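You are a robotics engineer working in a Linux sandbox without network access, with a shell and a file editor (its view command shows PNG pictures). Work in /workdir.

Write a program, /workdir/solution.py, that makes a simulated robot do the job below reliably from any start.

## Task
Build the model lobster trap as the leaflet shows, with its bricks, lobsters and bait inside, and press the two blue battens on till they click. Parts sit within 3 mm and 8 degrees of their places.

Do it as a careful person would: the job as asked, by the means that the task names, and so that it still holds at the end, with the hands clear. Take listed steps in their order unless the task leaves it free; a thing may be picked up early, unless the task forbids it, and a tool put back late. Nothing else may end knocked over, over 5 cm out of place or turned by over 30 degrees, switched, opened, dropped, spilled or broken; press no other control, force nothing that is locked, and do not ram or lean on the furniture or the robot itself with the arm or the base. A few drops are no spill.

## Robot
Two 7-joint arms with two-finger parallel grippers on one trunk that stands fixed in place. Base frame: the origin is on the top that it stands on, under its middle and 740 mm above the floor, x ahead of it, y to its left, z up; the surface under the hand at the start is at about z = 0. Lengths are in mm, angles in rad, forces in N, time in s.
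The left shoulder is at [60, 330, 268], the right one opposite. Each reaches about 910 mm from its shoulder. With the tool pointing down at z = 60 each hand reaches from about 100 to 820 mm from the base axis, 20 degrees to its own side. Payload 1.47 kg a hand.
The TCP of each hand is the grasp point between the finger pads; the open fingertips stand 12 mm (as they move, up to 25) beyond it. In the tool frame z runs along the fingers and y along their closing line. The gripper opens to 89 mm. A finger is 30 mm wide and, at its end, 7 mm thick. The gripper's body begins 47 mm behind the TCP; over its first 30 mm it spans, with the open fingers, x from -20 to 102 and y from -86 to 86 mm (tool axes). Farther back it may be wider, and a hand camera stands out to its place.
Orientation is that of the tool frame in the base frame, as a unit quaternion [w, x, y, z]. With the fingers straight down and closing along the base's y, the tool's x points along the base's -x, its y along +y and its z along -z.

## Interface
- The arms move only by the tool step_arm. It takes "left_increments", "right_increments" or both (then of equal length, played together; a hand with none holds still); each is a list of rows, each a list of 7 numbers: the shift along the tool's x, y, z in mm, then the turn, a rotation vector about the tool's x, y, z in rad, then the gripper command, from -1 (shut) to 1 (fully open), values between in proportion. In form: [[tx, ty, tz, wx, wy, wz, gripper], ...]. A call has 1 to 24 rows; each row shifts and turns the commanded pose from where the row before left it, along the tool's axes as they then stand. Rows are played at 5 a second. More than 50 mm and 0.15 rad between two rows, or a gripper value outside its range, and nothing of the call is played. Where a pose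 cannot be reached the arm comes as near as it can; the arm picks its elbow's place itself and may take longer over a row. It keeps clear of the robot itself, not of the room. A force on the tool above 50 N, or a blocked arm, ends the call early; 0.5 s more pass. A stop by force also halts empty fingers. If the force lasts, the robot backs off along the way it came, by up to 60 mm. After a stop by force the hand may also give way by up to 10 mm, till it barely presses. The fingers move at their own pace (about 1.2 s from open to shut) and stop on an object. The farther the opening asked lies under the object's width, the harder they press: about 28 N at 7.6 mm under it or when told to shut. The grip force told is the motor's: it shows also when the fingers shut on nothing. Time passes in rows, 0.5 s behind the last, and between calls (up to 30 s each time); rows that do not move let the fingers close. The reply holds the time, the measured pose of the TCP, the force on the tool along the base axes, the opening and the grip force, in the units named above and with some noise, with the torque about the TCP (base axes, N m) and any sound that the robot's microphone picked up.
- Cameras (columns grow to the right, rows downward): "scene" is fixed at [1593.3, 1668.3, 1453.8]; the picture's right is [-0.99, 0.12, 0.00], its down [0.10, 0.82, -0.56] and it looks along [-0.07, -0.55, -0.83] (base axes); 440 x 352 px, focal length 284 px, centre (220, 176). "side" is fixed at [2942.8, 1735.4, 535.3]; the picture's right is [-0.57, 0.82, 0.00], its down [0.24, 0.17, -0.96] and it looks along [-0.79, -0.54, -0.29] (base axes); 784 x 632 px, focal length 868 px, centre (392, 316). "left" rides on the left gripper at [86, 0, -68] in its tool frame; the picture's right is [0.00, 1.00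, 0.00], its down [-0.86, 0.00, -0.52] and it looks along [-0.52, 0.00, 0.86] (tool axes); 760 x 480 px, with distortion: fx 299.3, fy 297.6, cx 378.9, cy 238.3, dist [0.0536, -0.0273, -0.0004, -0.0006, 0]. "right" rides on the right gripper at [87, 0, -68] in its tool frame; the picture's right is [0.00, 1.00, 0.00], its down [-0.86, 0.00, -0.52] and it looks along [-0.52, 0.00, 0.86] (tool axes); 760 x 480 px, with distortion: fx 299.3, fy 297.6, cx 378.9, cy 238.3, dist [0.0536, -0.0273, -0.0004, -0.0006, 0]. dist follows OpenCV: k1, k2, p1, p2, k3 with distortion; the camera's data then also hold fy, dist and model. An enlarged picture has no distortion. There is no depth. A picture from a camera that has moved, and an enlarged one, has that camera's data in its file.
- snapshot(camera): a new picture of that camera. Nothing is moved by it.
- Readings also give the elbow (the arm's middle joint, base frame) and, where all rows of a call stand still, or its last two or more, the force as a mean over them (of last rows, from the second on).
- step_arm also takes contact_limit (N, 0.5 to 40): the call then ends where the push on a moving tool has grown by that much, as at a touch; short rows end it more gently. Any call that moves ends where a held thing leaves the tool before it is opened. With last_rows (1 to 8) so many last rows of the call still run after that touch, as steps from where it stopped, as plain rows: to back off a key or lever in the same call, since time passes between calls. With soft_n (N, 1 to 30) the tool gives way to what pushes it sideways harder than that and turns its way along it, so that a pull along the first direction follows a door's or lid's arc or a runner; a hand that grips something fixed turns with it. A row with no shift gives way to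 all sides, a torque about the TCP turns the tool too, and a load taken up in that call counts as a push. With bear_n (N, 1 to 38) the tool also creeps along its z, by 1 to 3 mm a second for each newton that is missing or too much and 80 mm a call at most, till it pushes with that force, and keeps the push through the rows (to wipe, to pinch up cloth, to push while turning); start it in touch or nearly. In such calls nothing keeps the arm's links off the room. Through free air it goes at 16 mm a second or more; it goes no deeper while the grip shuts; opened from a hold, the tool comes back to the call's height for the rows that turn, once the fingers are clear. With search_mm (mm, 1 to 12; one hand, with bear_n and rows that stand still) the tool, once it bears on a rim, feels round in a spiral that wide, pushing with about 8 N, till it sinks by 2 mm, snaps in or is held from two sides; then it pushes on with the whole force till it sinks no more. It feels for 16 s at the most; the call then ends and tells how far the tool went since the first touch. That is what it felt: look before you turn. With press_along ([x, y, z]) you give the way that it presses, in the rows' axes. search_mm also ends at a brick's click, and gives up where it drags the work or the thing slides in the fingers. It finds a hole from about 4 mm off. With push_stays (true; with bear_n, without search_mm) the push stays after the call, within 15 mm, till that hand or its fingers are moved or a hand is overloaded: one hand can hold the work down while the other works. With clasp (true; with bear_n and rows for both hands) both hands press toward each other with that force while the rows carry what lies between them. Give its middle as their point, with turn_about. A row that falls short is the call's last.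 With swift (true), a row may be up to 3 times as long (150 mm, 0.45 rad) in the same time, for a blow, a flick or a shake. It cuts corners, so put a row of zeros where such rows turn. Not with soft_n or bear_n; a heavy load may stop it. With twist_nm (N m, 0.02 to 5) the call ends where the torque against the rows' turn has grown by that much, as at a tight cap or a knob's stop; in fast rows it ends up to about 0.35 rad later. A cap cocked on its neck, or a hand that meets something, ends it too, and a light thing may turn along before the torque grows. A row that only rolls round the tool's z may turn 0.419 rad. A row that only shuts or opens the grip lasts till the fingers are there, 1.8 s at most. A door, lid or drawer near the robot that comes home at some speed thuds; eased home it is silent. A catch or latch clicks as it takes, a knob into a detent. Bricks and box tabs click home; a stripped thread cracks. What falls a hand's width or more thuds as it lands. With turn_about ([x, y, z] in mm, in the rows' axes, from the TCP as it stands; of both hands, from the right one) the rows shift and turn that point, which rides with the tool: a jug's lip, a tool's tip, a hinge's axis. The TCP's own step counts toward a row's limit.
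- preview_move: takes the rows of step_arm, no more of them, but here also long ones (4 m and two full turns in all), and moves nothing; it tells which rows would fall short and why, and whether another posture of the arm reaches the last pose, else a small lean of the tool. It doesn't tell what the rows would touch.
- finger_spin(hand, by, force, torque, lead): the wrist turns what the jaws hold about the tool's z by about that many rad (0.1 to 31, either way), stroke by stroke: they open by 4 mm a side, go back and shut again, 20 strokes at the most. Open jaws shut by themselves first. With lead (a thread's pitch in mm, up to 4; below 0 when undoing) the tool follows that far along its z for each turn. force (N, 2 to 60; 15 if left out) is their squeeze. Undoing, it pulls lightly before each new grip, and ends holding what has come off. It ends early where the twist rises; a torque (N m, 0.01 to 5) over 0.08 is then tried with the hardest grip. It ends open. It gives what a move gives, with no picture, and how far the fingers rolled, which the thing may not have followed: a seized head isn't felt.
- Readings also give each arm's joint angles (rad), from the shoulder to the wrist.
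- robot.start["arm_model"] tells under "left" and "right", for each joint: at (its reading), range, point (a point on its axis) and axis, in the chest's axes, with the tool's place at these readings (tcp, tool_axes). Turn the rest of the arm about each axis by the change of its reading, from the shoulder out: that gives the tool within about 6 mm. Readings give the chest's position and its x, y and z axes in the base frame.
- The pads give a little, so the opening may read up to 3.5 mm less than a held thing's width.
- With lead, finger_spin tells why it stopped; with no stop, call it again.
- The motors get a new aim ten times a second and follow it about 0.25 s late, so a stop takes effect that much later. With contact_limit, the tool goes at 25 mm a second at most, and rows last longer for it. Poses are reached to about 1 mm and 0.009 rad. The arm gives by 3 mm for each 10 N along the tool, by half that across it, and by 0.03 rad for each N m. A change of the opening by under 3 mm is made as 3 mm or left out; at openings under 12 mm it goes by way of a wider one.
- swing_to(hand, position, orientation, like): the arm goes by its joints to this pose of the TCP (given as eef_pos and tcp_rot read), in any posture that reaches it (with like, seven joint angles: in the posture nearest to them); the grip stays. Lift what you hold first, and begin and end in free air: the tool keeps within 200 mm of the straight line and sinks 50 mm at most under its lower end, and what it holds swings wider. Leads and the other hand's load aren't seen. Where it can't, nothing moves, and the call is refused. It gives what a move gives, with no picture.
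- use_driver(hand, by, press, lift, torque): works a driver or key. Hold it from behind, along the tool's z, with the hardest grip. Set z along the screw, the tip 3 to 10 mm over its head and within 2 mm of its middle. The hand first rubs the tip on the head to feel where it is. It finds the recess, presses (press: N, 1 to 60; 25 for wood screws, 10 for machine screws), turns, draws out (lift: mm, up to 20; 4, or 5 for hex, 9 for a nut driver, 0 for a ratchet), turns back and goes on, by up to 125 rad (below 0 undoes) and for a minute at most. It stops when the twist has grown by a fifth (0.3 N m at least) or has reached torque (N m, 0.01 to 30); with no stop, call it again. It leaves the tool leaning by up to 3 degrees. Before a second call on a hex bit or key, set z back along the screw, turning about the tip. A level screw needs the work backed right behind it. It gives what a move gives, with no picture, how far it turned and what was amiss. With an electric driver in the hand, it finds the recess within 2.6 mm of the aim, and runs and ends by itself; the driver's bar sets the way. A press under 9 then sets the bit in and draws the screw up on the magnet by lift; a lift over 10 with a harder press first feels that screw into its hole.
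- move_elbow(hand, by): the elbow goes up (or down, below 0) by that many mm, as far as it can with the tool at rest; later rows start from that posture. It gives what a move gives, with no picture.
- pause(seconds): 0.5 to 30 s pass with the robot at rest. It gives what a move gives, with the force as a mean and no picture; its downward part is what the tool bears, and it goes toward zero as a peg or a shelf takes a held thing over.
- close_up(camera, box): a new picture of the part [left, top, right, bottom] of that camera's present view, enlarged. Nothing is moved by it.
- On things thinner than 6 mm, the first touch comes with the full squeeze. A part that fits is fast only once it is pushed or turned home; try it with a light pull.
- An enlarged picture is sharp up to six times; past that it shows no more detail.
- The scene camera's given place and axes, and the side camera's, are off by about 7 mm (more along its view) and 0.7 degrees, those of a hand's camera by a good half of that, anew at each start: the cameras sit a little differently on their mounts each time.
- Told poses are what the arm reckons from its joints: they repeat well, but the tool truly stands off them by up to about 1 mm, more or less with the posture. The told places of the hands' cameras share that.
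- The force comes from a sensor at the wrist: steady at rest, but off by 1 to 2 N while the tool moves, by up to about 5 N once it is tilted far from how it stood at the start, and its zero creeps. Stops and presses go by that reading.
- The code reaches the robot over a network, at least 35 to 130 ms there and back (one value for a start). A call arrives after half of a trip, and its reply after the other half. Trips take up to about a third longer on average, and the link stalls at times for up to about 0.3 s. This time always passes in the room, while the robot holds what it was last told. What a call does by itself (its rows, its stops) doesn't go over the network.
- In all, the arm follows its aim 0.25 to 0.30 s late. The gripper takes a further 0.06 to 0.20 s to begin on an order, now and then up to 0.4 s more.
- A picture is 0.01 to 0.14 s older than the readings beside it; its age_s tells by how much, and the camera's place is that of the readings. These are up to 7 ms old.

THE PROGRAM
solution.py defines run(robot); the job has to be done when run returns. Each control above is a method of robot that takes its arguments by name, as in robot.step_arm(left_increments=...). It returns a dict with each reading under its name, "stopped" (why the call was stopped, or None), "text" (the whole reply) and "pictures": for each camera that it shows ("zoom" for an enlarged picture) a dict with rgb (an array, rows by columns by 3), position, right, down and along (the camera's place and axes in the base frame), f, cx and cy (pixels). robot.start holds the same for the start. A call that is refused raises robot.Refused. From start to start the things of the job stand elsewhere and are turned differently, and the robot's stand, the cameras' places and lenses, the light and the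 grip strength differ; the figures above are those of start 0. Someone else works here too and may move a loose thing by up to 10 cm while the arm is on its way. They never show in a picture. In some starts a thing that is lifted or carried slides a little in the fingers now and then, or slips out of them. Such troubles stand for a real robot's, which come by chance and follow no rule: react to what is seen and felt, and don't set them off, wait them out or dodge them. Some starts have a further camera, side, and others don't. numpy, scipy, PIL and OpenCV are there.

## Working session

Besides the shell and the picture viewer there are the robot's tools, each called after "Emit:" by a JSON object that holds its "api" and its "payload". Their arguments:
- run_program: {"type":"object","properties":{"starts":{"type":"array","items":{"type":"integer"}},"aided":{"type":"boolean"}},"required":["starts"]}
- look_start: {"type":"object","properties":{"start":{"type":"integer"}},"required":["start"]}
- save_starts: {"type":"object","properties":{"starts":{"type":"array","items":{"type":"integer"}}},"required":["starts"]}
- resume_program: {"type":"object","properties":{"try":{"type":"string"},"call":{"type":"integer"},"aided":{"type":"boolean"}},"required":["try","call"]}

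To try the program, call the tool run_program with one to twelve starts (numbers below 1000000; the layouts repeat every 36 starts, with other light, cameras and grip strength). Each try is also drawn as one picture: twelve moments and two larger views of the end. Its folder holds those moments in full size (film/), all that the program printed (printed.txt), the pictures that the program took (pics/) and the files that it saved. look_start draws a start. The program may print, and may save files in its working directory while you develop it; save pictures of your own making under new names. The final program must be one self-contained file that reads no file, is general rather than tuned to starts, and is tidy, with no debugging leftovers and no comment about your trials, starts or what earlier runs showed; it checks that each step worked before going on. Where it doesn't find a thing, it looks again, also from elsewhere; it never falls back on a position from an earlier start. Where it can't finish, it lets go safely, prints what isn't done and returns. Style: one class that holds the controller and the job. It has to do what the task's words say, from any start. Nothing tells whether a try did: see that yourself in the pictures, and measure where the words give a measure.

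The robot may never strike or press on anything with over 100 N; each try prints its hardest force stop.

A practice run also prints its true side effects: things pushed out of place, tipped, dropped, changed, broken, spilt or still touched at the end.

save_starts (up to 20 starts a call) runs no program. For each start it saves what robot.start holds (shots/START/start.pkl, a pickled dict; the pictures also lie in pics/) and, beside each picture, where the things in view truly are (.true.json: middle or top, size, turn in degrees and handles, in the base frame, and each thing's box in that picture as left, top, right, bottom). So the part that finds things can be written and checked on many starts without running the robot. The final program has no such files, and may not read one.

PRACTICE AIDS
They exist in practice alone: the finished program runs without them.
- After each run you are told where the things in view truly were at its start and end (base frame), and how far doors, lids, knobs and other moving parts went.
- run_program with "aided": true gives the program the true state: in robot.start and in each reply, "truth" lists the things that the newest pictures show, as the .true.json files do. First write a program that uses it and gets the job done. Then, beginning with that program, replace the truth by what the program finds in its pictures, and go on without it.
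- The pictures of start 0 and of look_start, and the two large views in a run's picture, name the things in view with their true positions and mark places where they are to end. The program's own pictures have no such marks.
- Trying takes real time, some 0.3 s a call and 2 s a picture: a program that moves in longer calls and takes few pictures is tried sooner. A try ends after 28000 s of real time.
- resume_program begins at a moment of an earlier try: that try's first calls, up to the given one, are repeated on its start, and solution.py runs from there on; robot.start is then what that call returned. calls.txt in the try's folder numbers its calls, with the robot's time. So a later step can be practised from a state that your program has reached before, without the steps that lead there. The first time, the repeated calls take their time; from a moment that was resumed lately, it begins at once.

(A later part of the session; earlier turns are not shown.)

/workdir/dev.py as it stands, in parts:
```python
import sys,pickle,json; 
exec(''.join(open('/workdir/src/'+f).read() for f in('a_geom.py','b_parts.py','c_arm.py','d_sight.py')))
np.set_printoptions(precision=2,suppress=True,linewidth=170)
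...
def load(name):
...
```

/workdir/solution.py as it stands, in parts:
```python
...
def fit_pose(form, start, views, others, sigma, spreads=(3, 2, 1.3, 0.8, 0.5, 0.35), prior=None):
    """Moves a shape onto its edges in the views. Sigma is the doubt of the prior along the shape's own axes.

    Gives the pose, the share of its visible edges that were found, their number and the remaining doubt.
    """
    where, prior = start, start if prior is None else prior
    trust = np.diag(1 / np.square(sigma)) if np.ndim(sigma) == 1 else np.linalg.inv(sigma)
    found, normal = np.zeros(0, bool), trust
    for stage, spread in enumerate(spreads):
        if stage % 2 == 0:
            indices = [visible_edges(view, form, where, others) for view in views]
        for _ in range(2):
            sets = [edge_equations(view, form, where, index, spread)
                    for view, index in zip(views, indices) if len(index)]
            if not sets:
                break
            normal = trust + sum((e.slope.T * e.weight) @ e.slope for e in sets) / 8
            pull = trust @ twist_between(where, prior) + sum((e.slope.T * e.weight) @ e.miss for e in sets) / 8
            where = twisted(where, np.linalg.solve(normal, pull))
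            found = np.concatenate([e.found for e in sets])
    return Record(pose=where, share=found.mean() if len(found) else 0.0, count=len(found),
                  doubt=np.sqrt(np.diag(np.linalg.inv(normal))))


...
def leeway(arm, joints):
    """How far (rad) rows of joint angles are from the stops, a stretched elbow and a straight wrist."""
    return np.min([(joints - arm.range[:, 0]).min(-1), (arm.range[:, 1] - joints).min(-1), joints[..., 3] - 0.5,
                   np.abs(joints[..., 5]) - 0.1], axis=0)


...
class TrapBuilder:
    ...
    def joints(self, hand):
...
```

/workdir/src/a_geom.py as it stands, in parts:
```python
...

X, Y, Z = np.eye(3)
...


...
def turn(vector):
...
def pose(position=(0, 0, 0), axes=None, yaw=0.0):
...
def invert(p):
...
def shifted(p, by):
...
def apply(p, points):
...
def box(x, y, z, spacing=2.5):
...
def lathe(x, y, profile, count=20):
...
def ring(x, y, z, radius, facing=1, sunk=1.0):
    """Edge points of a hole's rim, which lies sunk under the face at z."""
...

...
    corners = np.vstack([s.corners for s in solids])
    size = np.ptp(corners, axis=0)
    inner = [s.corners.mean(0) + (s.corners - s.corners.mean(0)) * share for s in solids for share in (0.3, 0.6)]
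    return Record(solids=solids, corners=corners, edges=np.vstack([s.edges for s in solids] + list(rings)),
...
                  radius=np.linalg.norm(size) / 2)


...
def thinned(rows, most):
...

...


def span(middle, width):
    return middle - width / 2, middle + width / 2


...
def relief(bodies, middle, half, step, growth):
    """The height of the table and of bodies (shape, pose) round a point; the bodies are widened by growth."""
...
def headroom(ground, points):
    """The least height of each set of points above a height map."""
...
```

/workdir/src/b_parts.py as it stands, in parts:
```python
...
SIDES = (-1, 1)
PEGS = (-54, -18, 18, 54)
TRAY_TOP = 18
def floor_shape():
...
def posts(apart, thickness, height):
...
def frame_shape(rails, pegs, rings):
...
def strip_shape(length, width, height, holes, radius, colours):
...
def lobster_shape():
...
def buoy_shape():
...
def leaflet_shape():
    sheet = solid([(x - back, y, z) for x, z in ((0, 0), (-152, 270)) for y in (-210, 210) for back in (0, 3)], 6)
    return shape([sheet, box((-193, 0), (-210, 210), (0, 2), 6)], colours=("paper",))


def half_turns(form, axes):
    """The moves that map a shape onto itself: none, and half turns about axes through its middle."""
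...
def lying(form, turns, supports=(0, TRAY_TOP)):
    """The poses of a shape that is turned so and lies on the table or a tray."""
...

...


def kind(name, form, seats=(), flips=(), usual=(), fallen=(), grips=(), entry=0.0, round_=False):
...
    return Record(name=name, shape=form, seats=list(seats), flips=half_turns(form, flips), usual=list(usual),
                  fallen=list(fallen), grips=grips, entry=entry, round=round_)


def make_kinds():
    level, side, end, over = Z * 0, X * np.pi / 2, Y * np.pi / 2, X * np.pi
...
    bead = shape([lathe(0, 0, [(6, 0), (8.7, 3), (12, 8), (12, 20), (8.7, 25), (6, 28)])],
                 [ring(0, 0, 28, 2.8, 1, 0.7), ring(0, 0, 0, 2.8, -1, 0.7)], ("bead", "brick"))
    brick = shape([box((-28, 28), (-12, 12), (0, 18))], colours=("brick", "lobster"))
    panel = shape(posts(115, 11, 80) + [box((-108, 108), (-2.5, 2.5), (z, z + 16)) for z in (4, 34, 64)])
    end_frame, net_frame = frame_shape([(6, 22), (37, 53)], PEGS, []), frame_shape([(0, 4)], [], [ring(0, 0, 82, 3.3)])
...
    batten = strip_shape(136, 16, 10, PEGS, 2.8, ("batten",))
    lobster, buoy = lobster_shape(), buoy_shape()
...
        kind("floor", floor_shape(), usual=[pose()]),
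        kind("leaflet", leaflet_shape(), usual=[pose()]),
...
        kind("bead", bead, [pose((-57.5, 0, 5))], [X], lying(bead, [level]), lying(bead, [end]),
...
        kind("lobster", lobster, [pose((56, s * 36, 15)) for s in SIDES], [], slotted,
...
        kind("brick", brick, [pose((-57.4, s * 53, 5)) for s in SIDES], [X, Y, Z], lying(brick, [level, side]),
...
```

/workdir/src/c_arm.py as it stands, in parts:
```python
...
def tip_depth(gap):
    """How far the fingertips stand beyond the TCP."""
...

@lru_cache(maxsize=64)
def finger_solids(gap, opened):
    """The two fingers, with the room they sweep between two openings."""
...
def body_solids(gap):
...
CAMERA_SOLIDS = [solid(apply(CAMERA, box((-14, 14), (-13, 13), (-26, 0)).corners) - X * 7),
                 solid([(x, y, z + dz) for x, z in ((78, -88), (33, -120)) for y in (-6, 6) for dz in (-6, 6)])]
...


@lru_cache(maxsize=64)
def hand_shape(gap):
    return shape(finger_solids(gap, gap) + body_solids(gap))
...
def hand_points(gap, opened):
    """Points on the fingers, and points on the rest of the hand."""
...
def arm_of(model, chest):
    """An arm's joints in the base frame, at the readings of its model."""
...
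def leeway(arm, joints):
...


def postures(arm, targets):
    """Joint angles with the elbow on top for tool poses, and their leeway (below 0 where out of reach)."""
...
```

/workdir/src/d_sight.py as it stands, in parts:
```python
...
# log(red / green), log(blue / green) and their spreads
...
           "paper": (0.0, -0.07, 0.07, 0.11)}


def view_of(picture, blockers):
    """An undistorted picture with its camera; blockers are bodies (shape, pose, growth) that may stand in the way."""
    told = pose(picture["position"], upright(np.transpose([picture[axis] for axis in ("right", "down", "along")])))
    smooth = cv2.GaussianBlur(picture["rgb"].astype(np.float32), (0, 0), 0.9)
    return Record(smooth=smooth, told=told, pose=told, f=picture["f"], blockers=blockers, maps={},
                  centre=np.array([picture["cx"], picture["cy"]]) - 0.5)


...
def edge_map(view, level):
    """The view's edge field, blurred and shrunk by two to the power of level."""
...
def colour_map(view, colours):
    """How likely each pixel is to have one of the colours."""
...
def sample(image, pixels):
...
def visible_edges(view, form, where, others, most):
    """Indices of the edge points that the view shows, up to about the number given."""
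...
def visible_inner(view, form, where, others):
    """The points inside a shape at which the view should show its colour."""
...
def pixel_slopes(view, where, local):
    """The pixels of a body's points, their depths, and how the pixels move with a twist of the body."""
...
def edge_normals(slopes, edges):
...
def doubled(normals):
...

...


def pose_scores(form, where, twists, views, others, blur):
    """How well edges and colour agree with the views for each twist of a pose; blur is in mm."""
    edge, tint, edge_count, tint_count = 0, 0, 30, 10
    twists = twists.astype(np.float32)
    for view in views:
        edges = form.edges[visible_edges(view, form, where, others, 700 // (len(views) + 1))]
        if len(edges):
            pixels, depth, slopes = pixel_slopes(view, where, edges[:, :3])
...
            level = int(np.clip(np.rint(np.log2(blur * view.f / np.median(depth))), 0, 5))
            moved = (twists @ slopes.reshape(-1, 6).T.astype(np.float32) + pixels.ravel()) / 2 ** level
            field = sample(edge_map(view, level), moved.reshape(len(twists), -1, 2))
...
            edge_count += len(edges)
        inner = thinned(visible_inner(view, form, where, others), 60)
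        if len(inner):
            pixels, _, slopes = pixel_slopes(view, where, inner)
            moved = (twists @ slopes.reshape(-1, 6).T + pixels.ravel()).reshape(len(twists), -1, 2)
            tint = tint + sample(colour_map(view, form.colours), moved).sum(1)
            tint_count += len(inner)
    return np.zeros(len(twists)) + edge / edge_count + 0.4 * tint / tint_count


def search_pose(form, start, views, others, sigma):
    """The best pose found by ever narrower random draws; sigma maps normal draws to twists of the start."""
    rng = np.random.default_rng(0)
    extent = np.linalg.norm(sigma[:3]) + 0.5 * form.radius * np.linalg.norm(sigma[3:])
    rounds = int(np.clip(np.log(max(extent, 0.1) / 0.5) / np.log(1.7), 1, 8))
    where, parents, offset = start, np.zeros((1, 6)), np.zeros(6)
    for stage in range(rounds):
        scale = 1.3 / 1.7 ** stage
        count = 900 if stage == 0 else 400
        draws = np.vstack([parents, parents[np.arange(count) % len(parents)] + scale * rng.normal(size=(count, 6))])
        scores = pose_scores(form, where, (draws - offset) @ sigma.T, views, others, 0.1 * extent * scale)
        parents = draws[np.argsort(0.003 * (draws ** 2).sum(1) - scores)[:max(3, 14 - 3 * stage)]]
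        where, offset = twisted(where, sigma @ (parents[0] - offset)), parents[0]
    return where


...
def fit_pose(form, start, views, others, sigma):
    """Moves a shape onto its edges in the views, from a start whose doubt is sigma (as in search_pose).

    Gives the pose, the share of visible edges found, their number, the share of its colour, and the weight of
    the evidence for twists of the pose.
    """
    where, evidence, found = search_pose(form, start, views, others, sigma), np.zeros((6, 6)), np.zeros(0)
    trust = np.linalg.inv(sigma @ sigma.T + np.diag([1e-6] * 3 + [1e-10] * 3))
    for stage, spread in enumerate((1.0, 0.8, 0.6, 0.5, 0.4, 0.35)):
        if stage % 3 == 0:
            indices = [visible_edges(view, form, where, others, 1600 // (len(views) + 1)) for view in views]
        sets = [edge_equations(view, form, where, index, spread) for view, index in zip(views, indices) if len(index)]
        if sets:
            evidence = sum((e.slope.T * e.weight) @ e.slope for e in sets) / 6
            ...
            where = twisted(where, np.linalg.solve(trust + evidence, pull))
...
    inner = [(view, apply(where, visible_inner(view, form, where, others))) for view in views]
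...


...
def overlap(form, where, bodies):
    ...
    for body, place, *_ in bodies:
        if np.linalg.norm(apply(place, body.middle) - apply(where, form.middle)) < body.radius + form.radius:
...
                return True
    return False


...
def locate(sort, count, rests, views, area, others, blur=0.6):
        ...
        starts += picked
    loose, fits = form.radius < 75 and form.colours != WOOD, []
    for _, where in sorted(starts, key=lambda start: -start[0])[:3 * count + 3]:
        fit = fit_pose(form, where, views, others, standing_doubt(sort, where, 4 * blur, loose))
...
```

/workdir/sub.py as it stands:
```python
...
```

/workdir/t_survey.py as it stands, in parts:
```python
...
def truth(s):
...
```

```bash
cd /workdir && python3 - <<'EOF'
def sub(f,*pairs):
    s=open(f).read()
    for a,b in pairs:
        assert a in s,(f,a); s=s.replace(a,b)
    open(f,'w').write(s)
open('sub.py','w').write('''def sub(f,*pairs):
    f=f if '/' in f else '/workdir/src/'+f
    s=open(f).read()
    for a,b in pairs:
        assert s.count(a)==1,(f,s.count(a),a); s=s.replace(a,b)
    open(f,'w').write(s)
def cut(f,a,b,new):
    "replace from a up to (not including) b"
    f=f if '/' in f else '/workdir/src/'+f
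    s=open(f).read(); assert s.count(a)==1,(f,s.count(a),a); i=s.index(a); j=s.index(b,i+len(a)) if b else len(s)
    open(f,'w').write(s[:i]+new+s[j:])
''')
from sub import sub,cut
sub('a_geom.py',('def shape(solids, rings=(), colours=("wood",)):','def shape(solids, rings=(), colours=WOOD):'),("X, Y, Z = np.eye(3)\n",'X, Y, Z = np.eye(3)\nWOOD = ("wood", "shaded wood")\n'),
 ("def span(middle",'''def depth_in(solids, points):
    """How far each point lies inside the solids (below 0: outside)."""
    return -np.min([(points @ part.planes[:, :3].T + part.planes[:, 3]).max(1) for part in solids], axis=0)


def span(middle'''))
sub('c_arm.py',('''    """How far (rad) rows of joint angles are from the stops, a stretched elbow and a straight wrist."""
    return np.min([(joints - arm.range[:, 0]).min(-1), (arm.range[:, 1] - joints).min(-1), joints[..., 3] - 0.5,
                   np.abs(joints[..., 5]) - 0.1], axis=0)''','''    """How far (rad) rows of joint angles are from the stops and from a stretched elbow."""
    return np.min([(joints - arm.range[:, 0]).min(-1), (arm.range[:, 1] - joints).min(-1), joints[..., 3] - 0.5], axis=0)'''),
 ("@lru_cache(maxsize=64)\ndef hand_shape","CAMERA_SHAPE = shape(CAMERA_SOLIDS)\n\n\n@lru_cache(maxsize=64)\ndef hand_shape"),
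 ("for dz in (-6, 6)])]\n\n\nCAMERA_SHAPE","for dz in (-6, 6)])]\nCAMERA_SHAPE"))
cut('d_sight.py','COLOURS = {','\n\n\ndef view_of','''COLOURS = {"wood": (0.22, -0.40, 0.12, 0.17), "shaded wood": (0.35, -0.95, 0.1, 0.3), "brick": (0.65, -0.33, 0.13, 0.15),
           "lobster": (1.05, -0.3, 0.28, 0.3), "bead": (0.6, -0.88, 0.11, 0.3), "buoy": (0.11, -1.3, 0.1, 0.45),
           "batten": (-0.6, 0.45, 0.22, 0.2), "tray": (-0.26, -0.16, 0.12, 0.12), "table": (-0.18, 0.16, 0.12, 0.12),
           "paper": (0.0, -0.07, 0.07, 0.11)}''')
cut('d_sight.py','def pose_scores','def search_pose','''def evened(slopes):
    """Weights that favour the few edge points which alone pin down some way of moving."""
    lever = (slopes @ np.linalg.inv(slopes.T @ slopes + np.diag([3.0] * 3 + [3e3] * 3)) * slopes).sum(1)
    return 0.5 + 0.5 * lever / max(lever.mean(), 1e-9)


def pose_scores(form, where, twists, views, others, blur):
    """How well edges and colour agree with the views for each twist of a pose; blur is in mm."""
    edge, tint, edge_count, tint_count = 0, 0, 30, 10
    twists = twists.astype(np.float32)
    for view in views:
        edges = form.edges[visible_edges(view, form, where, others, 700 // (len(views) + 1))]
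        if len(edges):
            pixels, depth, slopes = pixel_slopes(view, where, edges[:, :3])
            normals = edge_normals(slopes, edges)
            weights = evened((normals[:, None] @ slopes)[:, 0] * depth[:, None] / view.f)
            level = int(np.clip(np.rint(np.log2(blur * view.f / np.median(depth))), 0, 5))
            moved = (twists @ slopes.reshape(-1, 6).T.astype(np.float32) + pixels.ravel()) / 2 ** level
            field = sample(edge_map(view, level), moved.reshape(len(twists), -1, 2))
            edge = edge + field.reshape(len(twists), -1) @ (doubled(normals) * weights[:, None]).ravel()
            edge_count += len(edges)
        inner = thinned(visible_inner(view, form, where, others), 60)
        if len(inner):
            pixels, _, slopes = pixel_slopes(view, where, inner)
            moved = (twists @ slopes.reshape(-1, 6).T + pixels.ravel()).reshape(len(twists), -1, 2)
            tint = tint + sample(colour_map(view, form.colours), moved).sum(1)
            tint_count += len(inner)
    return np.zeros(len(twists)) + edge / edge_count + 0.4 * tint / tint_count


''')
sub('d_sight.py',("found = np.concatenate([e.found for e in sets])","found = np.concatenate([e.found * evened(e.slope) for e in sets])"),
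 ('''            local = apply(invert(place), points)
            depth = np.min([(local @ part.planes[:, :3].T + part.planes[:, 3]).max(1) for part in body.solids], axis=0)
            if (depth < -1.5).mean() > 0.02 or (depth < 2).mean() > 0.6:''','''            depth = depth_in(body.solids, apply(invert(place), points))
            if (depth > 1.5).mean() > 0.02 or (depth > -2).mean() > 0.6:'''),
 ('form.hue != ("wood",)','form.colours != WOOD'),("        fits[-1].score = score\n",""),("for score, where in sorted(starts","for _, where in sorted(starts"))
sub('b_parts.py',("(-170, 262)) for y in (-216, 216)","(-152, 270)) for y in (-210, 210)"),("box((-192, 0), (-216, 216), (0, 2), 6)","box((-193, 0), (-210, 210), (0, 2), 6)"),
 ('3.05, ("wood",))','3.05, WOOD)'))
cut('b_parts.py','def kind(',None,'''def grip(axis, width, face, slides, target=None):
    """A way to pinch a part: the closing axis, the width there, the box that the pinched faces span, the shifts of
    the fingers that may be tried, and the point that they are best centred on."""
    ticks = [np.linspace(low, high, int((high - low) / 1.5) + 1) for low, high in face]
    points = np.stack(np.meshgrid(*ticks), -1).reshape(-1, 3)
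    return Record(axis=axis, width=width, points=points, slides=slides, target=points.mean(0) if target is None else target)


def kind(name, form, seats=(), flips=(), usual=(), fallen=(), grips=(), entry=0.0, round_=False):
    """A sort of thing: its seats in the trap, the axes of its like turns, how it usually lies and how it may lie after
    a fall, its grips, and the height over its seat at which it starts to engage."""
    return Record(name=name, shape=form, seats=list(seats), flips=half_turns(form, flips), usual=list(usual),
                  fallen=list(fallen), grips=grips, entry=entry, round=round_)


def make_kinds():
    level, side, end, over = Z * 0, X * np.pi / 2, Y * np.pi / 2, X * np.pi
    slotted, across, middle = [pose(Z * TRAY_TOP)], np.pi / 2, (0, 0)
    near, far = (0, -5, 5, -10, 10), (0, -8, 8, -16, 16, -28, 28, -42, 42)
    tray = shape([box((-164.5, 164.5), (-134.5, 134.5), (0, TRAY_TOP), 5)], colours=("tray",))
    bead = shape([lathe(0, 0, [(6, 0), (8.7, 3), (12, 8), (12, 20), (8.7, 25), (6, 28)])],
                 [ring(0, 0, 28, 2.8, 1, 0.7), ring(0, 0, 0, 2.8, -1, 0.7)], ("bead", "brick"))
    brick = shape([box((-28, 28), (-12, 12), (0, 18))], colours=("brick", "lobster"))
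    panel = shape(posts(115, 11, 80) + [box((-108, 108), (-2.5, 2.5), (z, z + 16)) for z in (4, 34, 64)])
    end_frame, net_frame = frame_shape([(6, 22), (37, 53)], PEGS, []), frame_shape([(0, 4)], [], [ring(0, 0, 82, 3.3)])
    lath = strip_shape(256, 18, 8, (-115, 115), 3.05, WOOD)
    batten = strip_shape(136, 16, 10, PEGS, 2.8, ("batten",))
    lobster, buoy = lobster_shape(), buoy_shape()
    bar = [grip(Y, 16, ((-64, 64), middle, (68, 82)), far)]
    return {sort.name: sort for sort in (
        kind("floor", floor_shape(), usual=[pose()]),
        kind("leaflet", leaflet_shape(), usual=[pose()]),
        kind("tray", tray, flips=[Z], usual=[pose()]),
        kind("bead", bead, [pose((-57.5, 0, 5))], [X], lying(bead, [level]), lying(bead, [end]),
             [grip(Y, 24, ((-3, 3), middle, (8, 20)), near)], 41, True),
        kind("lobster", lobster, [pose((56, s * 36, 15)) for s in SIDES], [], slotted,
             lying(lobster, [X * 0.45, X * -0.45, over, side, -side]),
             [grip(Y, 21, ((-18, 6), middle, (3, 12)), (0, -2, 2), np.array([-8, 0, 7.5]))], 9),
        kind("brick", brick, [pose((-57.4, s * 53, 5)) for s in SIDES], [X, Y, Z], lying(brick, [level, side]),
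             lying(brick, [end]),
             [grip(Y, 24, ((-28, 28), middle, (0, 18)), far[:7]), grip(X, 56, (middle, (-12, 12), (0, 18)), near),
              grip(Z, 18, ((-28, 28), (-12, 12), (9, 9)), far[:7])], 6),
        kind("side panel", panel, [pose((0, s * 80, 20)) for s in SIDES], [Z], slotted, lying(panel, [side]),
             [grip(Y, 5, ((-64, 64), middle, (64, 80)), far)], 12),
        kind("end frame", end_frame, [pose((s * 115, 0, 20), yaw=across) for s in SIDES], [Z], slotted,
             lying(end_frame, [side]), bar, 12),
        kind("net frame", net_frame, [pose((0, 0, 20), yaw=across)], [Z], slotted, lying(net_frame, [side]), bar, 12),
        kind("lath", lath, [pose((0, y, 102)) for y in PEGS], [X, Y, Z], [pose(Z * 26)], lying(lath, [level, side]),
             [grip(Y, 18, ((-64, 64), middle, (0, 8)), far), grip(Z, 8, ((-64, 64), (-9, 9), (4, 4)), far)], 16),
        kind("buoy", buoy, [pose((0, 0, 102))], [], slotted + lying(buoy, [end]), [],
             [grip(Y, 30, ((-3, 3), middle, (18, 42)), near)], 10, True),
        kind("batten", batten, [pose((s * 115, 0, 110), yaw=across) for s in SIDES], [X, Y, Z], lying(batten, [level]),
             lying(batten, [side]),
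             [grip(Y, 16, ((-64, 64), middle, (0, 10)), far), grip(Z, 10, ((-64, 64), (-8, 8), (5, 5)), far)], 8))}


KINDS = make_kinds()
STEPS = (("bead", "lobster", "brick"), ("side panel",), ("end frame", "net frame"), ("lath",), ("buoy",), ("batten",))
''')
EOF
rm src/x_*.py
cat > src/e_plan.py <<'EOF'


# ---------------------------------------------------------------- choosing how to hold a part

STEEPEST = np.radians(54)


def slack_opening(width):
    """The least opening that lets a part go."""
    return max(width + 5, 13)


@lru_cache(maxsize=None)
def holds_of(name):
    """The ways to hold a kind of part, in groups of one orientation: tool axes, TCP places and costs (part's frame)."""
    groups = []
    for way in KINDS[name].grips:
        tip, start = tip_depth(way.width), Y if way.axis[2] else Z
        for angle in np.arange(24) * np.pi / 12:
            for sign in SIDES:
                along = turn(way.axis * angle) @ start
                axes = np.c_[np.cross(sign * way.axis, along), sign * way.axis, along]
                x, _, z = ((way.points - way.target) @ axes).T
                slide, depth = (a.ravel() for a in np.meshgrid(way.slides, np.arange(-4, 20.0)))
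                under = (np.abs(x - slide[:, None]) < 15) & (z < depth[:, None] - 0.4) & (z > depth[:, None] - 40)
                cover = under.sum(1) / min(len(x), 150)
                good = (cover > 0.3) & (depth < z[np.abs(x) < 20].max() + 4.5)
                cost = 1.2 * (1 - np.minimum(under.sum(1) / under[good].sum(1).max(initial=1), 1)) + np.abs(slide) / 30
                places = way.target + np.c_[slide, 0 * slide, depth - tip] @ axes.T
                if good.any():
                    groups.append(Record(width=way.width, axes=axes, places=places[good],
                                         costs=(cost + way.width / 100 - 0.004 * depth)[good]))
    return groups


def like_poses(sort, where):
    """The poses in which a part would look the same."""
    poses = [where @ flip for flip in sort.flips]
    if not sort.round:
        return poses
    count = 12 if abs(where[2, 2]) > 0.9 else 2
    return [p @ pose(yaw=np.arctan2(p[2, 1], p[2, 0]) + 2 * np.pi * k / count) for p in poses for k in range(count)]


def lowest(points, cell):
    """Of the points over each cell of the ground, the lowest."""
    points = points[np.argsort(points[:, 2])]
    return points[np.unique(np.floor(points[:, :2] / cell) @ (1, 1000), return_index=True)[1]]


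def grounds_at(bodies, point):
    """Height maps round a point for fingers in a tight spot, for fingers with room, and for the rest of the hand."""
    return [relief(bodies, point, half, step, growth) for half, step, growth in ((120, 1, 1.2), (120, 1, 4.5), (300, 3, 7))]


def hand_room(grounds, width, axes, places):
    """For a hand at these places: whether it is free, and whether there is room to open wider."""
    fingers, rest = (lowest(points @ axes.T, cell) + places[:, None]
                     for points, cell in zip(hand_points(width, slack_opening(width)), (2.0, 6.0)))
    free = (headroom(grounds[0], fingers) > 1.4) & (headroom(grounds[2], rest) > 7)
    return free, headroom(grounds[1], fingers) > 1.4


def reach_costs(arm, tools):
    """The cost of having an arm at these tool poses and a little above them."""
    raised = tools.copy()
    raised[:, 2, 3] = np.maximum(tools[:, 2, 3] + 60, 200)
    room = postures(arm, np.concatenate([tools, raised]))[1].reshape(2, -1).min(0)
    across = np.maximum(0, -tools[:, 1, 3] * np.sign(arm.points[0, 1])) / 300
    return np.where(room > 0.12, 2 * np.maximum(0, 0.5 - room) + across, np.inf)


def hold_costs(sort, groups, wheres, grounds, arms):
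    """For each hand and group of holds: each hold's cost at the best of the poses, and which pose that is."""
    tried = []
    for g, group in enumerate(groups):
        for w, where in enumerate(wheres):
            axes = where[:3, :3] @ group.axes
            tilt = np.arccos(np.clip(-axes[2, 2], -1, 1))
            if tilt < STEEPEST:
                places = apply(where, group.places)
                free, roomy = hand_room(grounds, group.width, axes, places)
                if free.any():
                    costs = np.where(free, np.where(roomy, 0, 0.3) + 1.2 * tilt, np.inf)
                    tried.append((g, w, costs, pose(places[np.argmin(costs + group.costs)], axes)))
    result = {hand: {} for hand in arms}
    for hand, arm in arms.items() if tried else ():
        for (g, w, costs, _), extra in zip(tried, reach_costs(arm, np.array([t[3] for t in tried]))):
            best, which = result[hand].get(g, (np.inf, 0))
            result[hand][g] = np.minimum(best, costs + extra), np.where(costs + extra < best, w, which)
    return result


def clear_of_part(sort, hold, width):
    """Whether the hand touches a part nowhere but between its pads."""
    points = apply(invert(hold), thinned(sort.shape.edges[:, :3], 600))
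    opened = slack_opening(width)
    return (depth_in(body_solids(width) + CAMERA_SOLIDS, points).max() < -4
            and depth_in(finger_solids(width, opened), points).max() < 0.5)


def transfers(sort, source, goals, bodies, arms):
    """Ways to take a part from its pose to one of the goals (which lie at one place) in one grip, the best first."""
    starts, ends = like_poses(sort, source), [like for goal in goals for like in like_poses(sort, goal)]
    groups = [group for group in holds_of(sort.name)
              if all(min(p[2, :3] @ group.axes[:, 2] for p in poses) < -np.cos(STEEPEST) for poses in (starts, ends))]
    grounds = [grounds_at(bodies, apply(poses[0], sort.shape.middle)) for poses in (starts, ends)]
    takes, gives = (hold_costs(sort, groups, poses, ground, arms) for poses, ground in zip((starts, ends), grounds))
    ranked = []
    for hand in arms:
        for g in takes[hand].keys() & gives[hand].keys():
            costs = groups[g].costs + takes[hand][g][0] + gives[hand][g][0]
            ranked += [(costs[k], hand, g, k) for k in np.argsort(costs)[:4] if np.isfinite(costs[k])]
    for cost, hand, g, k in sorted(ranked):
        group, start = groups[g], starts[takes[hand][g][1][k]]
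        hold = pose(group.places[k], group.axes)
        if clear_of_part(sort, hold, group.width):
            tool = start @ hold
            roomy = hand_room(grounds[0], group.width, tool[:3, :3], tool[None, :3, 3])[1][0]
            yield Record(cost=cost, hand=hand, hold=hold, width=group.width, start=start, goal=ends[gives[hand][g][1][k]],
                         opening=max(group.width + (10 if roomy else 5), 13))
EOF
cat > t_plan.py <<'EOF'
from t_survey import *
exec(open('src/e_plan.py').read())
s=int(sys.argv[1]); st=pickle.load(open('shots/%d/start.pkl'%s,'rb')); chest=pose(st['chest position'],np.transpose(st['chest axes']))
arms={h:arm_of(st['arm_model'][h],chest) for h in('left','right')}
things=[]
for t in truth(s):
    K=KINDS[t['name']]; W=pose(axes=turn((Y if K.round else X)*np.radians(t['tilt'])),yaw=np.radians(t['yaw']+(90 if 'frame' in t['name'] else 0))); things.append(Record(sort=K,pose=shifted(W,t['centre']-apply(W,K.shape.middle)),done=False))
    if t['name']=='floor': F=things[-1].pose
    if t['name']=='net frame': N=things[-1].pose
things.append(Record(sort=KINDS['tray'],pose=N@pose((60,45,-18)),done=True))
for y in(100,140): things.append(Record(sort=KINDS['batten'],pose=N@pose((0,y,0)),done=False))
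for step in STEPS:
  for n in step:
    for seat in KINDS[n].seats:
        t=[t for t in things if t.sort.name==n and not t.done][0]; t0=time.time()
        p=next(transfers(t.sort,t.pose,[F@seat],[(o.sort.shape,o.pose) for o in things if o is not t],arms),None)
        if p: 
            tip=apply(p.hold,Z*tip_depth(p.width)); print(n,p.hand,'%.2f'%p.cost,'w',p.width,p.opening,'tip',tip,'z',(p.start@p.hold)[:3,2],(p.goal@p.hold)[:3,2],'%.1fs'%(time.time()-t0))
        else: print(n,None)
        t.pose=F@seat; t.done=True
EOF
python3 t_plan.py 0; python3 t_plan.py 3
```

```text
bead left 0.20 w 24 34 tip [ 0.  0. 24.] z [ 0. -0. -1.] [ 0.  0. -1.] 1.5s
lobster left 0.54 w 21 31 tip [-8.   0.   4.5] z [ 0.  0. -1.] [-0.  0. -1.] 0.2s
lobster left 0.19 w 21 31 tip [-8.   0.   1.5] z [ 0.  0. -1.] [-0.  0. -1.] 0.1s
brick left 1.61 w 56 66 tip [ 0. -5.  6.] z [ 0. -0. -1.] [ 0.  0. -1.] 1.2s
brick left 1.21 w 56 66 tip [0. 0. 9.] z [ 0. -0. -1.] [ 0.  0. -1.] 1.0s
side panel right 0.49 w 5 15 tip [ 0.  0. 60.] z [ 0.  0. -1.] [-0.  0. -1.] 0.5s
side panel right 0.06 w 5 15 tip [ 0.  0. 60.] z [-0. -0. -1.] [-0.  0. -1.] 0.4s
end frame left 0.12 w 16 26 tip [ 0.  0. 64.] z [ 0. -0. -1.] [-0. -0. -1.] 0.4s
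end frame left 0.12 w 16 26 tip [ 0.  0. 64.] z [ 0. -0. -1.] [-0. -0. -1.] 0.3s
net frame left 0.12 w 16 26 tip [ 0.  0. 64.] z [ 0. -0. -1.] [-0. -0. -1.] 0.4s
lath right 0.98 w 18 28 tip [0. 0. 6.] z [ 0. -0. -1.] [ 0.  0. -1.] 0.6s
lath right 0.86 w 18 28 tip [0. 0. 6.] z [ 0. -0. -1.] [ 0.  0. -1.] 0.4s
lath right 0.74 w 18 28 tip [0. 0. 6.] z [ 0. -0. -1.] [ 0.  0. -1.] 0.4s
lath right 0.63 w 18 28 tip [0. 0. 6.] z [ 0. -0. -1.] [ 0.  0. -1.] 0.4s
buoy left 2.34 w 30 40 tip [ 3.54  0.   19.39] z [ 0.71 -0.01 -0.71] [-0.49 -0.51 -0.71] 0.3s
batten None
batten None
bead right 1.12 w 24 34 tip [ 0.  0. 24.] z [ 0.  0. -1.] [ 0.  0. -1.] 1.4s
lobster left 0.60 w 21 31 tip [-8.   0.   4.5] z [-0.  0. -1.] [-0.  0. -1.] 0.2s
lobster left 1.31 w 21 31 tip [-8.   0.   4.5] z [-0.  0. -1.] [-0.  0. -1.] 0.1s
brick None
brick right 1.95 w 56 66 tip [0. 0. 9.] z [ 0.  0. -1.] [ 0.  0. -1.] 1.0s
side panel right 0.13 w 5 15 tip [ 0.  0. 60.] z [-0.  0. -1.] [-0.  0. -1.] 0.5s
side panel right 0.00 w 5 15 tip [ 0.  0. 60.] z [-0.  0. -1.] [-0.  0. -1.] 0.4s
end frame right 0.35 w 16 26 tip [ 0.  0. 64.] z [ 0.  0. -1.] [ 0.  0. -1.] 0.4s
end frame right 0.71 w 16 26 tip [ 0.  0. 64.] z [ 0.  0. -1.] [ 0.  0. -1.] 0.3s
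net frame right 0.46 w 16 26 tip [ 0.  0. 64.] z [ 0.  0. -1.] [ 0.  0. -1.] 0.4s
lath right 2.41 w 18 28 tip [-8.43  0.    5.4 ] z [ 0.33 -0.37 -0.87] [ 0.4  -0.3  -0.87] 0.6s
lath right 1.08 w 18 28 tip [0. 0. 6.] z [ 0.  0. -1.] [ 0.  0. -1.] 0.5s
lath right 0.57 w 18 28 tip [0. 0. 6.] z [ 0.  0. -1.] [ 0.  0. -1.] 0.5s
lath right 0.57 w 18 28 tip [0. 0. 6.] z [ 0.  0. -1.] [ 0.  0. -1.] 0.5s
buoy right 1.28 w 30 40 tip [ 0.  0. 16.] z [-0.  0. -1.] [-0.  0. -1.] 1.1s
batten None
batten None
```

```bash
cd /workdir; ls; wc -l src/*; cat src/a_geom.py
```

```text
__pycache__
colstat.py
dev.py
grid.py
meas_floor.py
meas_parts.py
measure.py
mont.py
old_geom.py
pics
runs
shots
solution.py
src
start0
sub.py
t1.py
t2.py
t3.py
t4.py
t5.py
t6.py
t_arm.py
t_plan.py
t_survey.py
truthsum.py
truthsum2.py
v
xlib.py
  185 src/a_geom.py
  124 src/b_parts.py
  155 src/c_arm.py
  404 src/d_sight.py
  121 src/e_plan.py
  989 total
from functools import lru_cache
from types import SimpleNamespace as Record

import cv2
import numpy as np
from scipy.optimize import least_squares
from scipy.spatial import ConvexHull
from scipy.spatial.transform import Rotation

X, Y, Z = np.eye(3)
WOOD = ("wood", "shaded wood")


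# ---------------------------------------------------------------- rigid poses (4 x 4, mm)

def turn(vector):
    return cv2.Rodrigues(np.asarray(vector, float))[0]


def turn_vector(matrix):
    return Rotation.from_matrix(matrix).as_rotvec()


def pose(position=(0, 0, 0), axes=None, yaw=0.0):
    result = np.eye(4)
    result[:3, :3] = turn(Z * yaw) @ (np.eye(3) if axes is None else axes)
    result[:3, 3] = position
    return result


def invert(p):
    return pose(-p[:3, :3].T @ p[:3, 3], p[:3, :3].T)


def shifted(p, by):
    return pose(p[:3, 3] + by, p[:3, :3])


def apply(p, points):
    return np.asarray(points, float) @ p[:3, :3].T + p[:3, 3]


def twisted(p, twist):
    """The pose moved by a shift and a turn, both in its own axes."""
    return p @ pose(twist[:3], turn(twist[3:]))


def twist_between(a, b):
    step = invert(a) @ b
    return np.r_[step[:3, 3], turn_vector(step[:3, :3])]


def upright(axes):
    """The nearest true rotation."""
    left, _, right = np.linalg.svd(np.asarray(axes, float))
    return left @ right


def unit(v):
    return v / np.maximum(np.linalg.norm(v, axis=-1, keepdims=True), 1e-9)


# ---------------------------------------------------------------- shapes made of convex solids

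def solid(corners, spacing=2.5):
    """A convex solid with points along its edges.

    An edge point is a row: place, tangent, the two face normals, whether the edge is sharp (smooth ones show only
    as outlines) and how far it lies sunk under its face.
    """
    hull = ConvexHull(corners)
    normals = hull.equations[:, :3]
    rows = []
    for i, (face, neighbours) in enumerate(zip(hull.simplices, hull.neighbors)):
        for k, j in enumerate(neighbours):
            bend = normals[i] @ normals[j]
            if j > i and bend < 0.9999:
                a, b = hull.points[np.delete(face, k)]
                length = np.linalg.norm(b - a)
                count = max(1, int(round(length / spacing)))
                rows += [np.r_[a + (b - a) * (n + 0.5) / count, (b - a) / length, normals[i], normals[j],
                               bend < 0.75, 0] for n in range(count)]
    planes = hull.equations[np.unique(hull.equations.round(4), axis=0, return_index=True)[1]]
    return Record(corners=hull.points[hull.vertices], planes=planes, edges=np.array(rows))


def box(x, y, z, spacing=2.5):
    return solid([(a, b, c) for a in x for b in y for c in z], spacing)


def circle(radius, count):
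    angles = np.arange(count) * 2 * np.pi / count
    return radius * np.c_[np.cos(angles), np.sin(angles), np.zeros(count)]


def lathe(x, y, profile, count=20):
    return solid(np.vstack([circle(radius, count) + (x, y, z) for radius, z in profile]))


def ring(x, y, z, radius, facing=1, sunk=1.0):
    """Edge points of a hole's rim, which lies sunk under the face at z."""
    out = circle(1.0, 16)
    normal = np.tile(Z * facing, (16, 1))
    return np.c_[out * radius + (x, y, z - facing * sunk), np.cross(Z, out), normal, normal, np.ones(16),
                 np.full(16, sunk)]


def blob(middle, radii, yaw=0.0):
    """An ellipsoid with a flat top and bottom."""
    corners = np.vstack([circle(np.sqrt(1 - h * h), 12) + (0, 0, h / 0.85) for h in (-0.85, -0.45, 0, 0.45, 0.85)])
    return solid(apply(pose(middle, yaw=yaw), corners * radii), 2.0)


def shape(solids, rings=(), colours=WOOD):
    corners = np.vstack([s.corners for s in solids])
    size = np.ptp(corners, axis=0)
    inner = [s.corners.mean(0) + (s.corners - s.corners.mean(0)) * share for s in solids for share in (0.3, 0.6)]
    return Record(solids=solids, corners=corners, edges=np.vstack([s.edges for s in solids] + list(rings)),
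                  colours=colours, hue=colours[:1], inner=thinned(np.vstack(inner), 150), middle=corners.min(0) + size / 2,
                  radius=np.linalg.norm(size) / 2)


def joined(bodies):
    """One shape from several, given as (shape, pose)."""
    def moved(rows, where):
        return np.c_[apply(where, rows[:, :3]), (rows[:, 3:12].reshape(-1, 3) @ where[:3, :3].T).reshape(-1, 9),
                     rows[:, 12:]]

    solids = [Record(corners=apply(where, s.corners), planes=s.planes @ invert(where), edges=np.zeros((0, 14)))
              for form, where in bodies for s in form.solids]
    return shape(solids, [moved(form.edges, where) for form, where in bodies])


def thinned(rows, most):
    return rows if len(rows) <= most else rows[np.linspace(0, len(rows) - 1, most).astype(int)]


def surface(solids, spacing):
    """Points spread over the faces of solids."""
    points = []
    for part in solids:
        for a, b, c in part.corners[ConvexHull(part.corners).simplices]:
            count = int(max(np.linalg.norm(u - v) for u, v in ((a, b), (b, c), (c, a))) / spacing) + 1
            i, j = np.triu_indices(count + 1)
            points.append(a + np.outer(i / count, b - a) + np.outer(1 - j / count, c - a))
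    points = np.vstack([part.corners for part in solids] + points)
    return points[np.unique(np.floor(points / spacing), axis=0, return_index=True)[1]]


def depth_in(solids, points):
    """How far each point lies inside the solids (below 0: outside)."""
    return -np.min([(points @ part.planes[:, :3].T + part.planes[:, 3]).max(1) for part in solids], axis=0)


def span(middle, width):
    return middle - width / 2, middle + width / 2


# ---------------------------------------------------------------- height maps

def relief(bodies, middle, half, step, growth):
    """The height of the table and of bodies (shape, pose) round a point; the bodies are widened by growth."""
    corner, count = np.asarray(middle[:2], float) - half, int(2 * half / step) + 1
    heights = np.zeros((count, count))
    for form, where in bodies:
        for part in form.solids:
            corners = apply(where, part.corners)
            low = np.clip(np.ceil((corners[:, :2].min(0) - growth - corner) / step), 0, count).astype(int)
            high = np.clip(np.floor((corners[:, :2].max(0) + growth - corner) / step) + 1, 0, count).astype(int)
            if (high > low).all():
                normals = part.planes[:, :3] @ where[:3, :3].T
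                level = normals @ where[:3, 3] - part.planes[:, 3] + growth * np.hypot(normals[:, 0], normals[:, 1])
                x, y = (corner[k] + step * np.arange(low[k], high[k]) for k in (0, 1))
                rise = np.where(np.abs(normals[:, 2]) < 1e-5, 1e-5, normals[:, 2])
                z = (level - x[:, None, None] * normals[:, 0] - y[:, None] * normals[:, 1]) / rise
                top = np.minimum(z[..., rise > 0].min(2), corners[:, 2].max())
                patch = heights[low[0]:high[0], low[1]:high[1]]
                patch[:] = np.maximum(patch, np.where(top >= z[..., rise < 0].max(2), top, 0))
    return Record(corner=corner, step=step, heights=heights)


def headroom(ground, points):
    """The least height of each set of points above a height map."""
    cells = np.clip(np.rint((points[..., :2] - ground.corner) / ground.step).astype(int), 0, len(ground.heights) - 1)
    return (points[..., 2] - ground.heights[cells[..., 0], cells[..., 1]]).min(-1)
```

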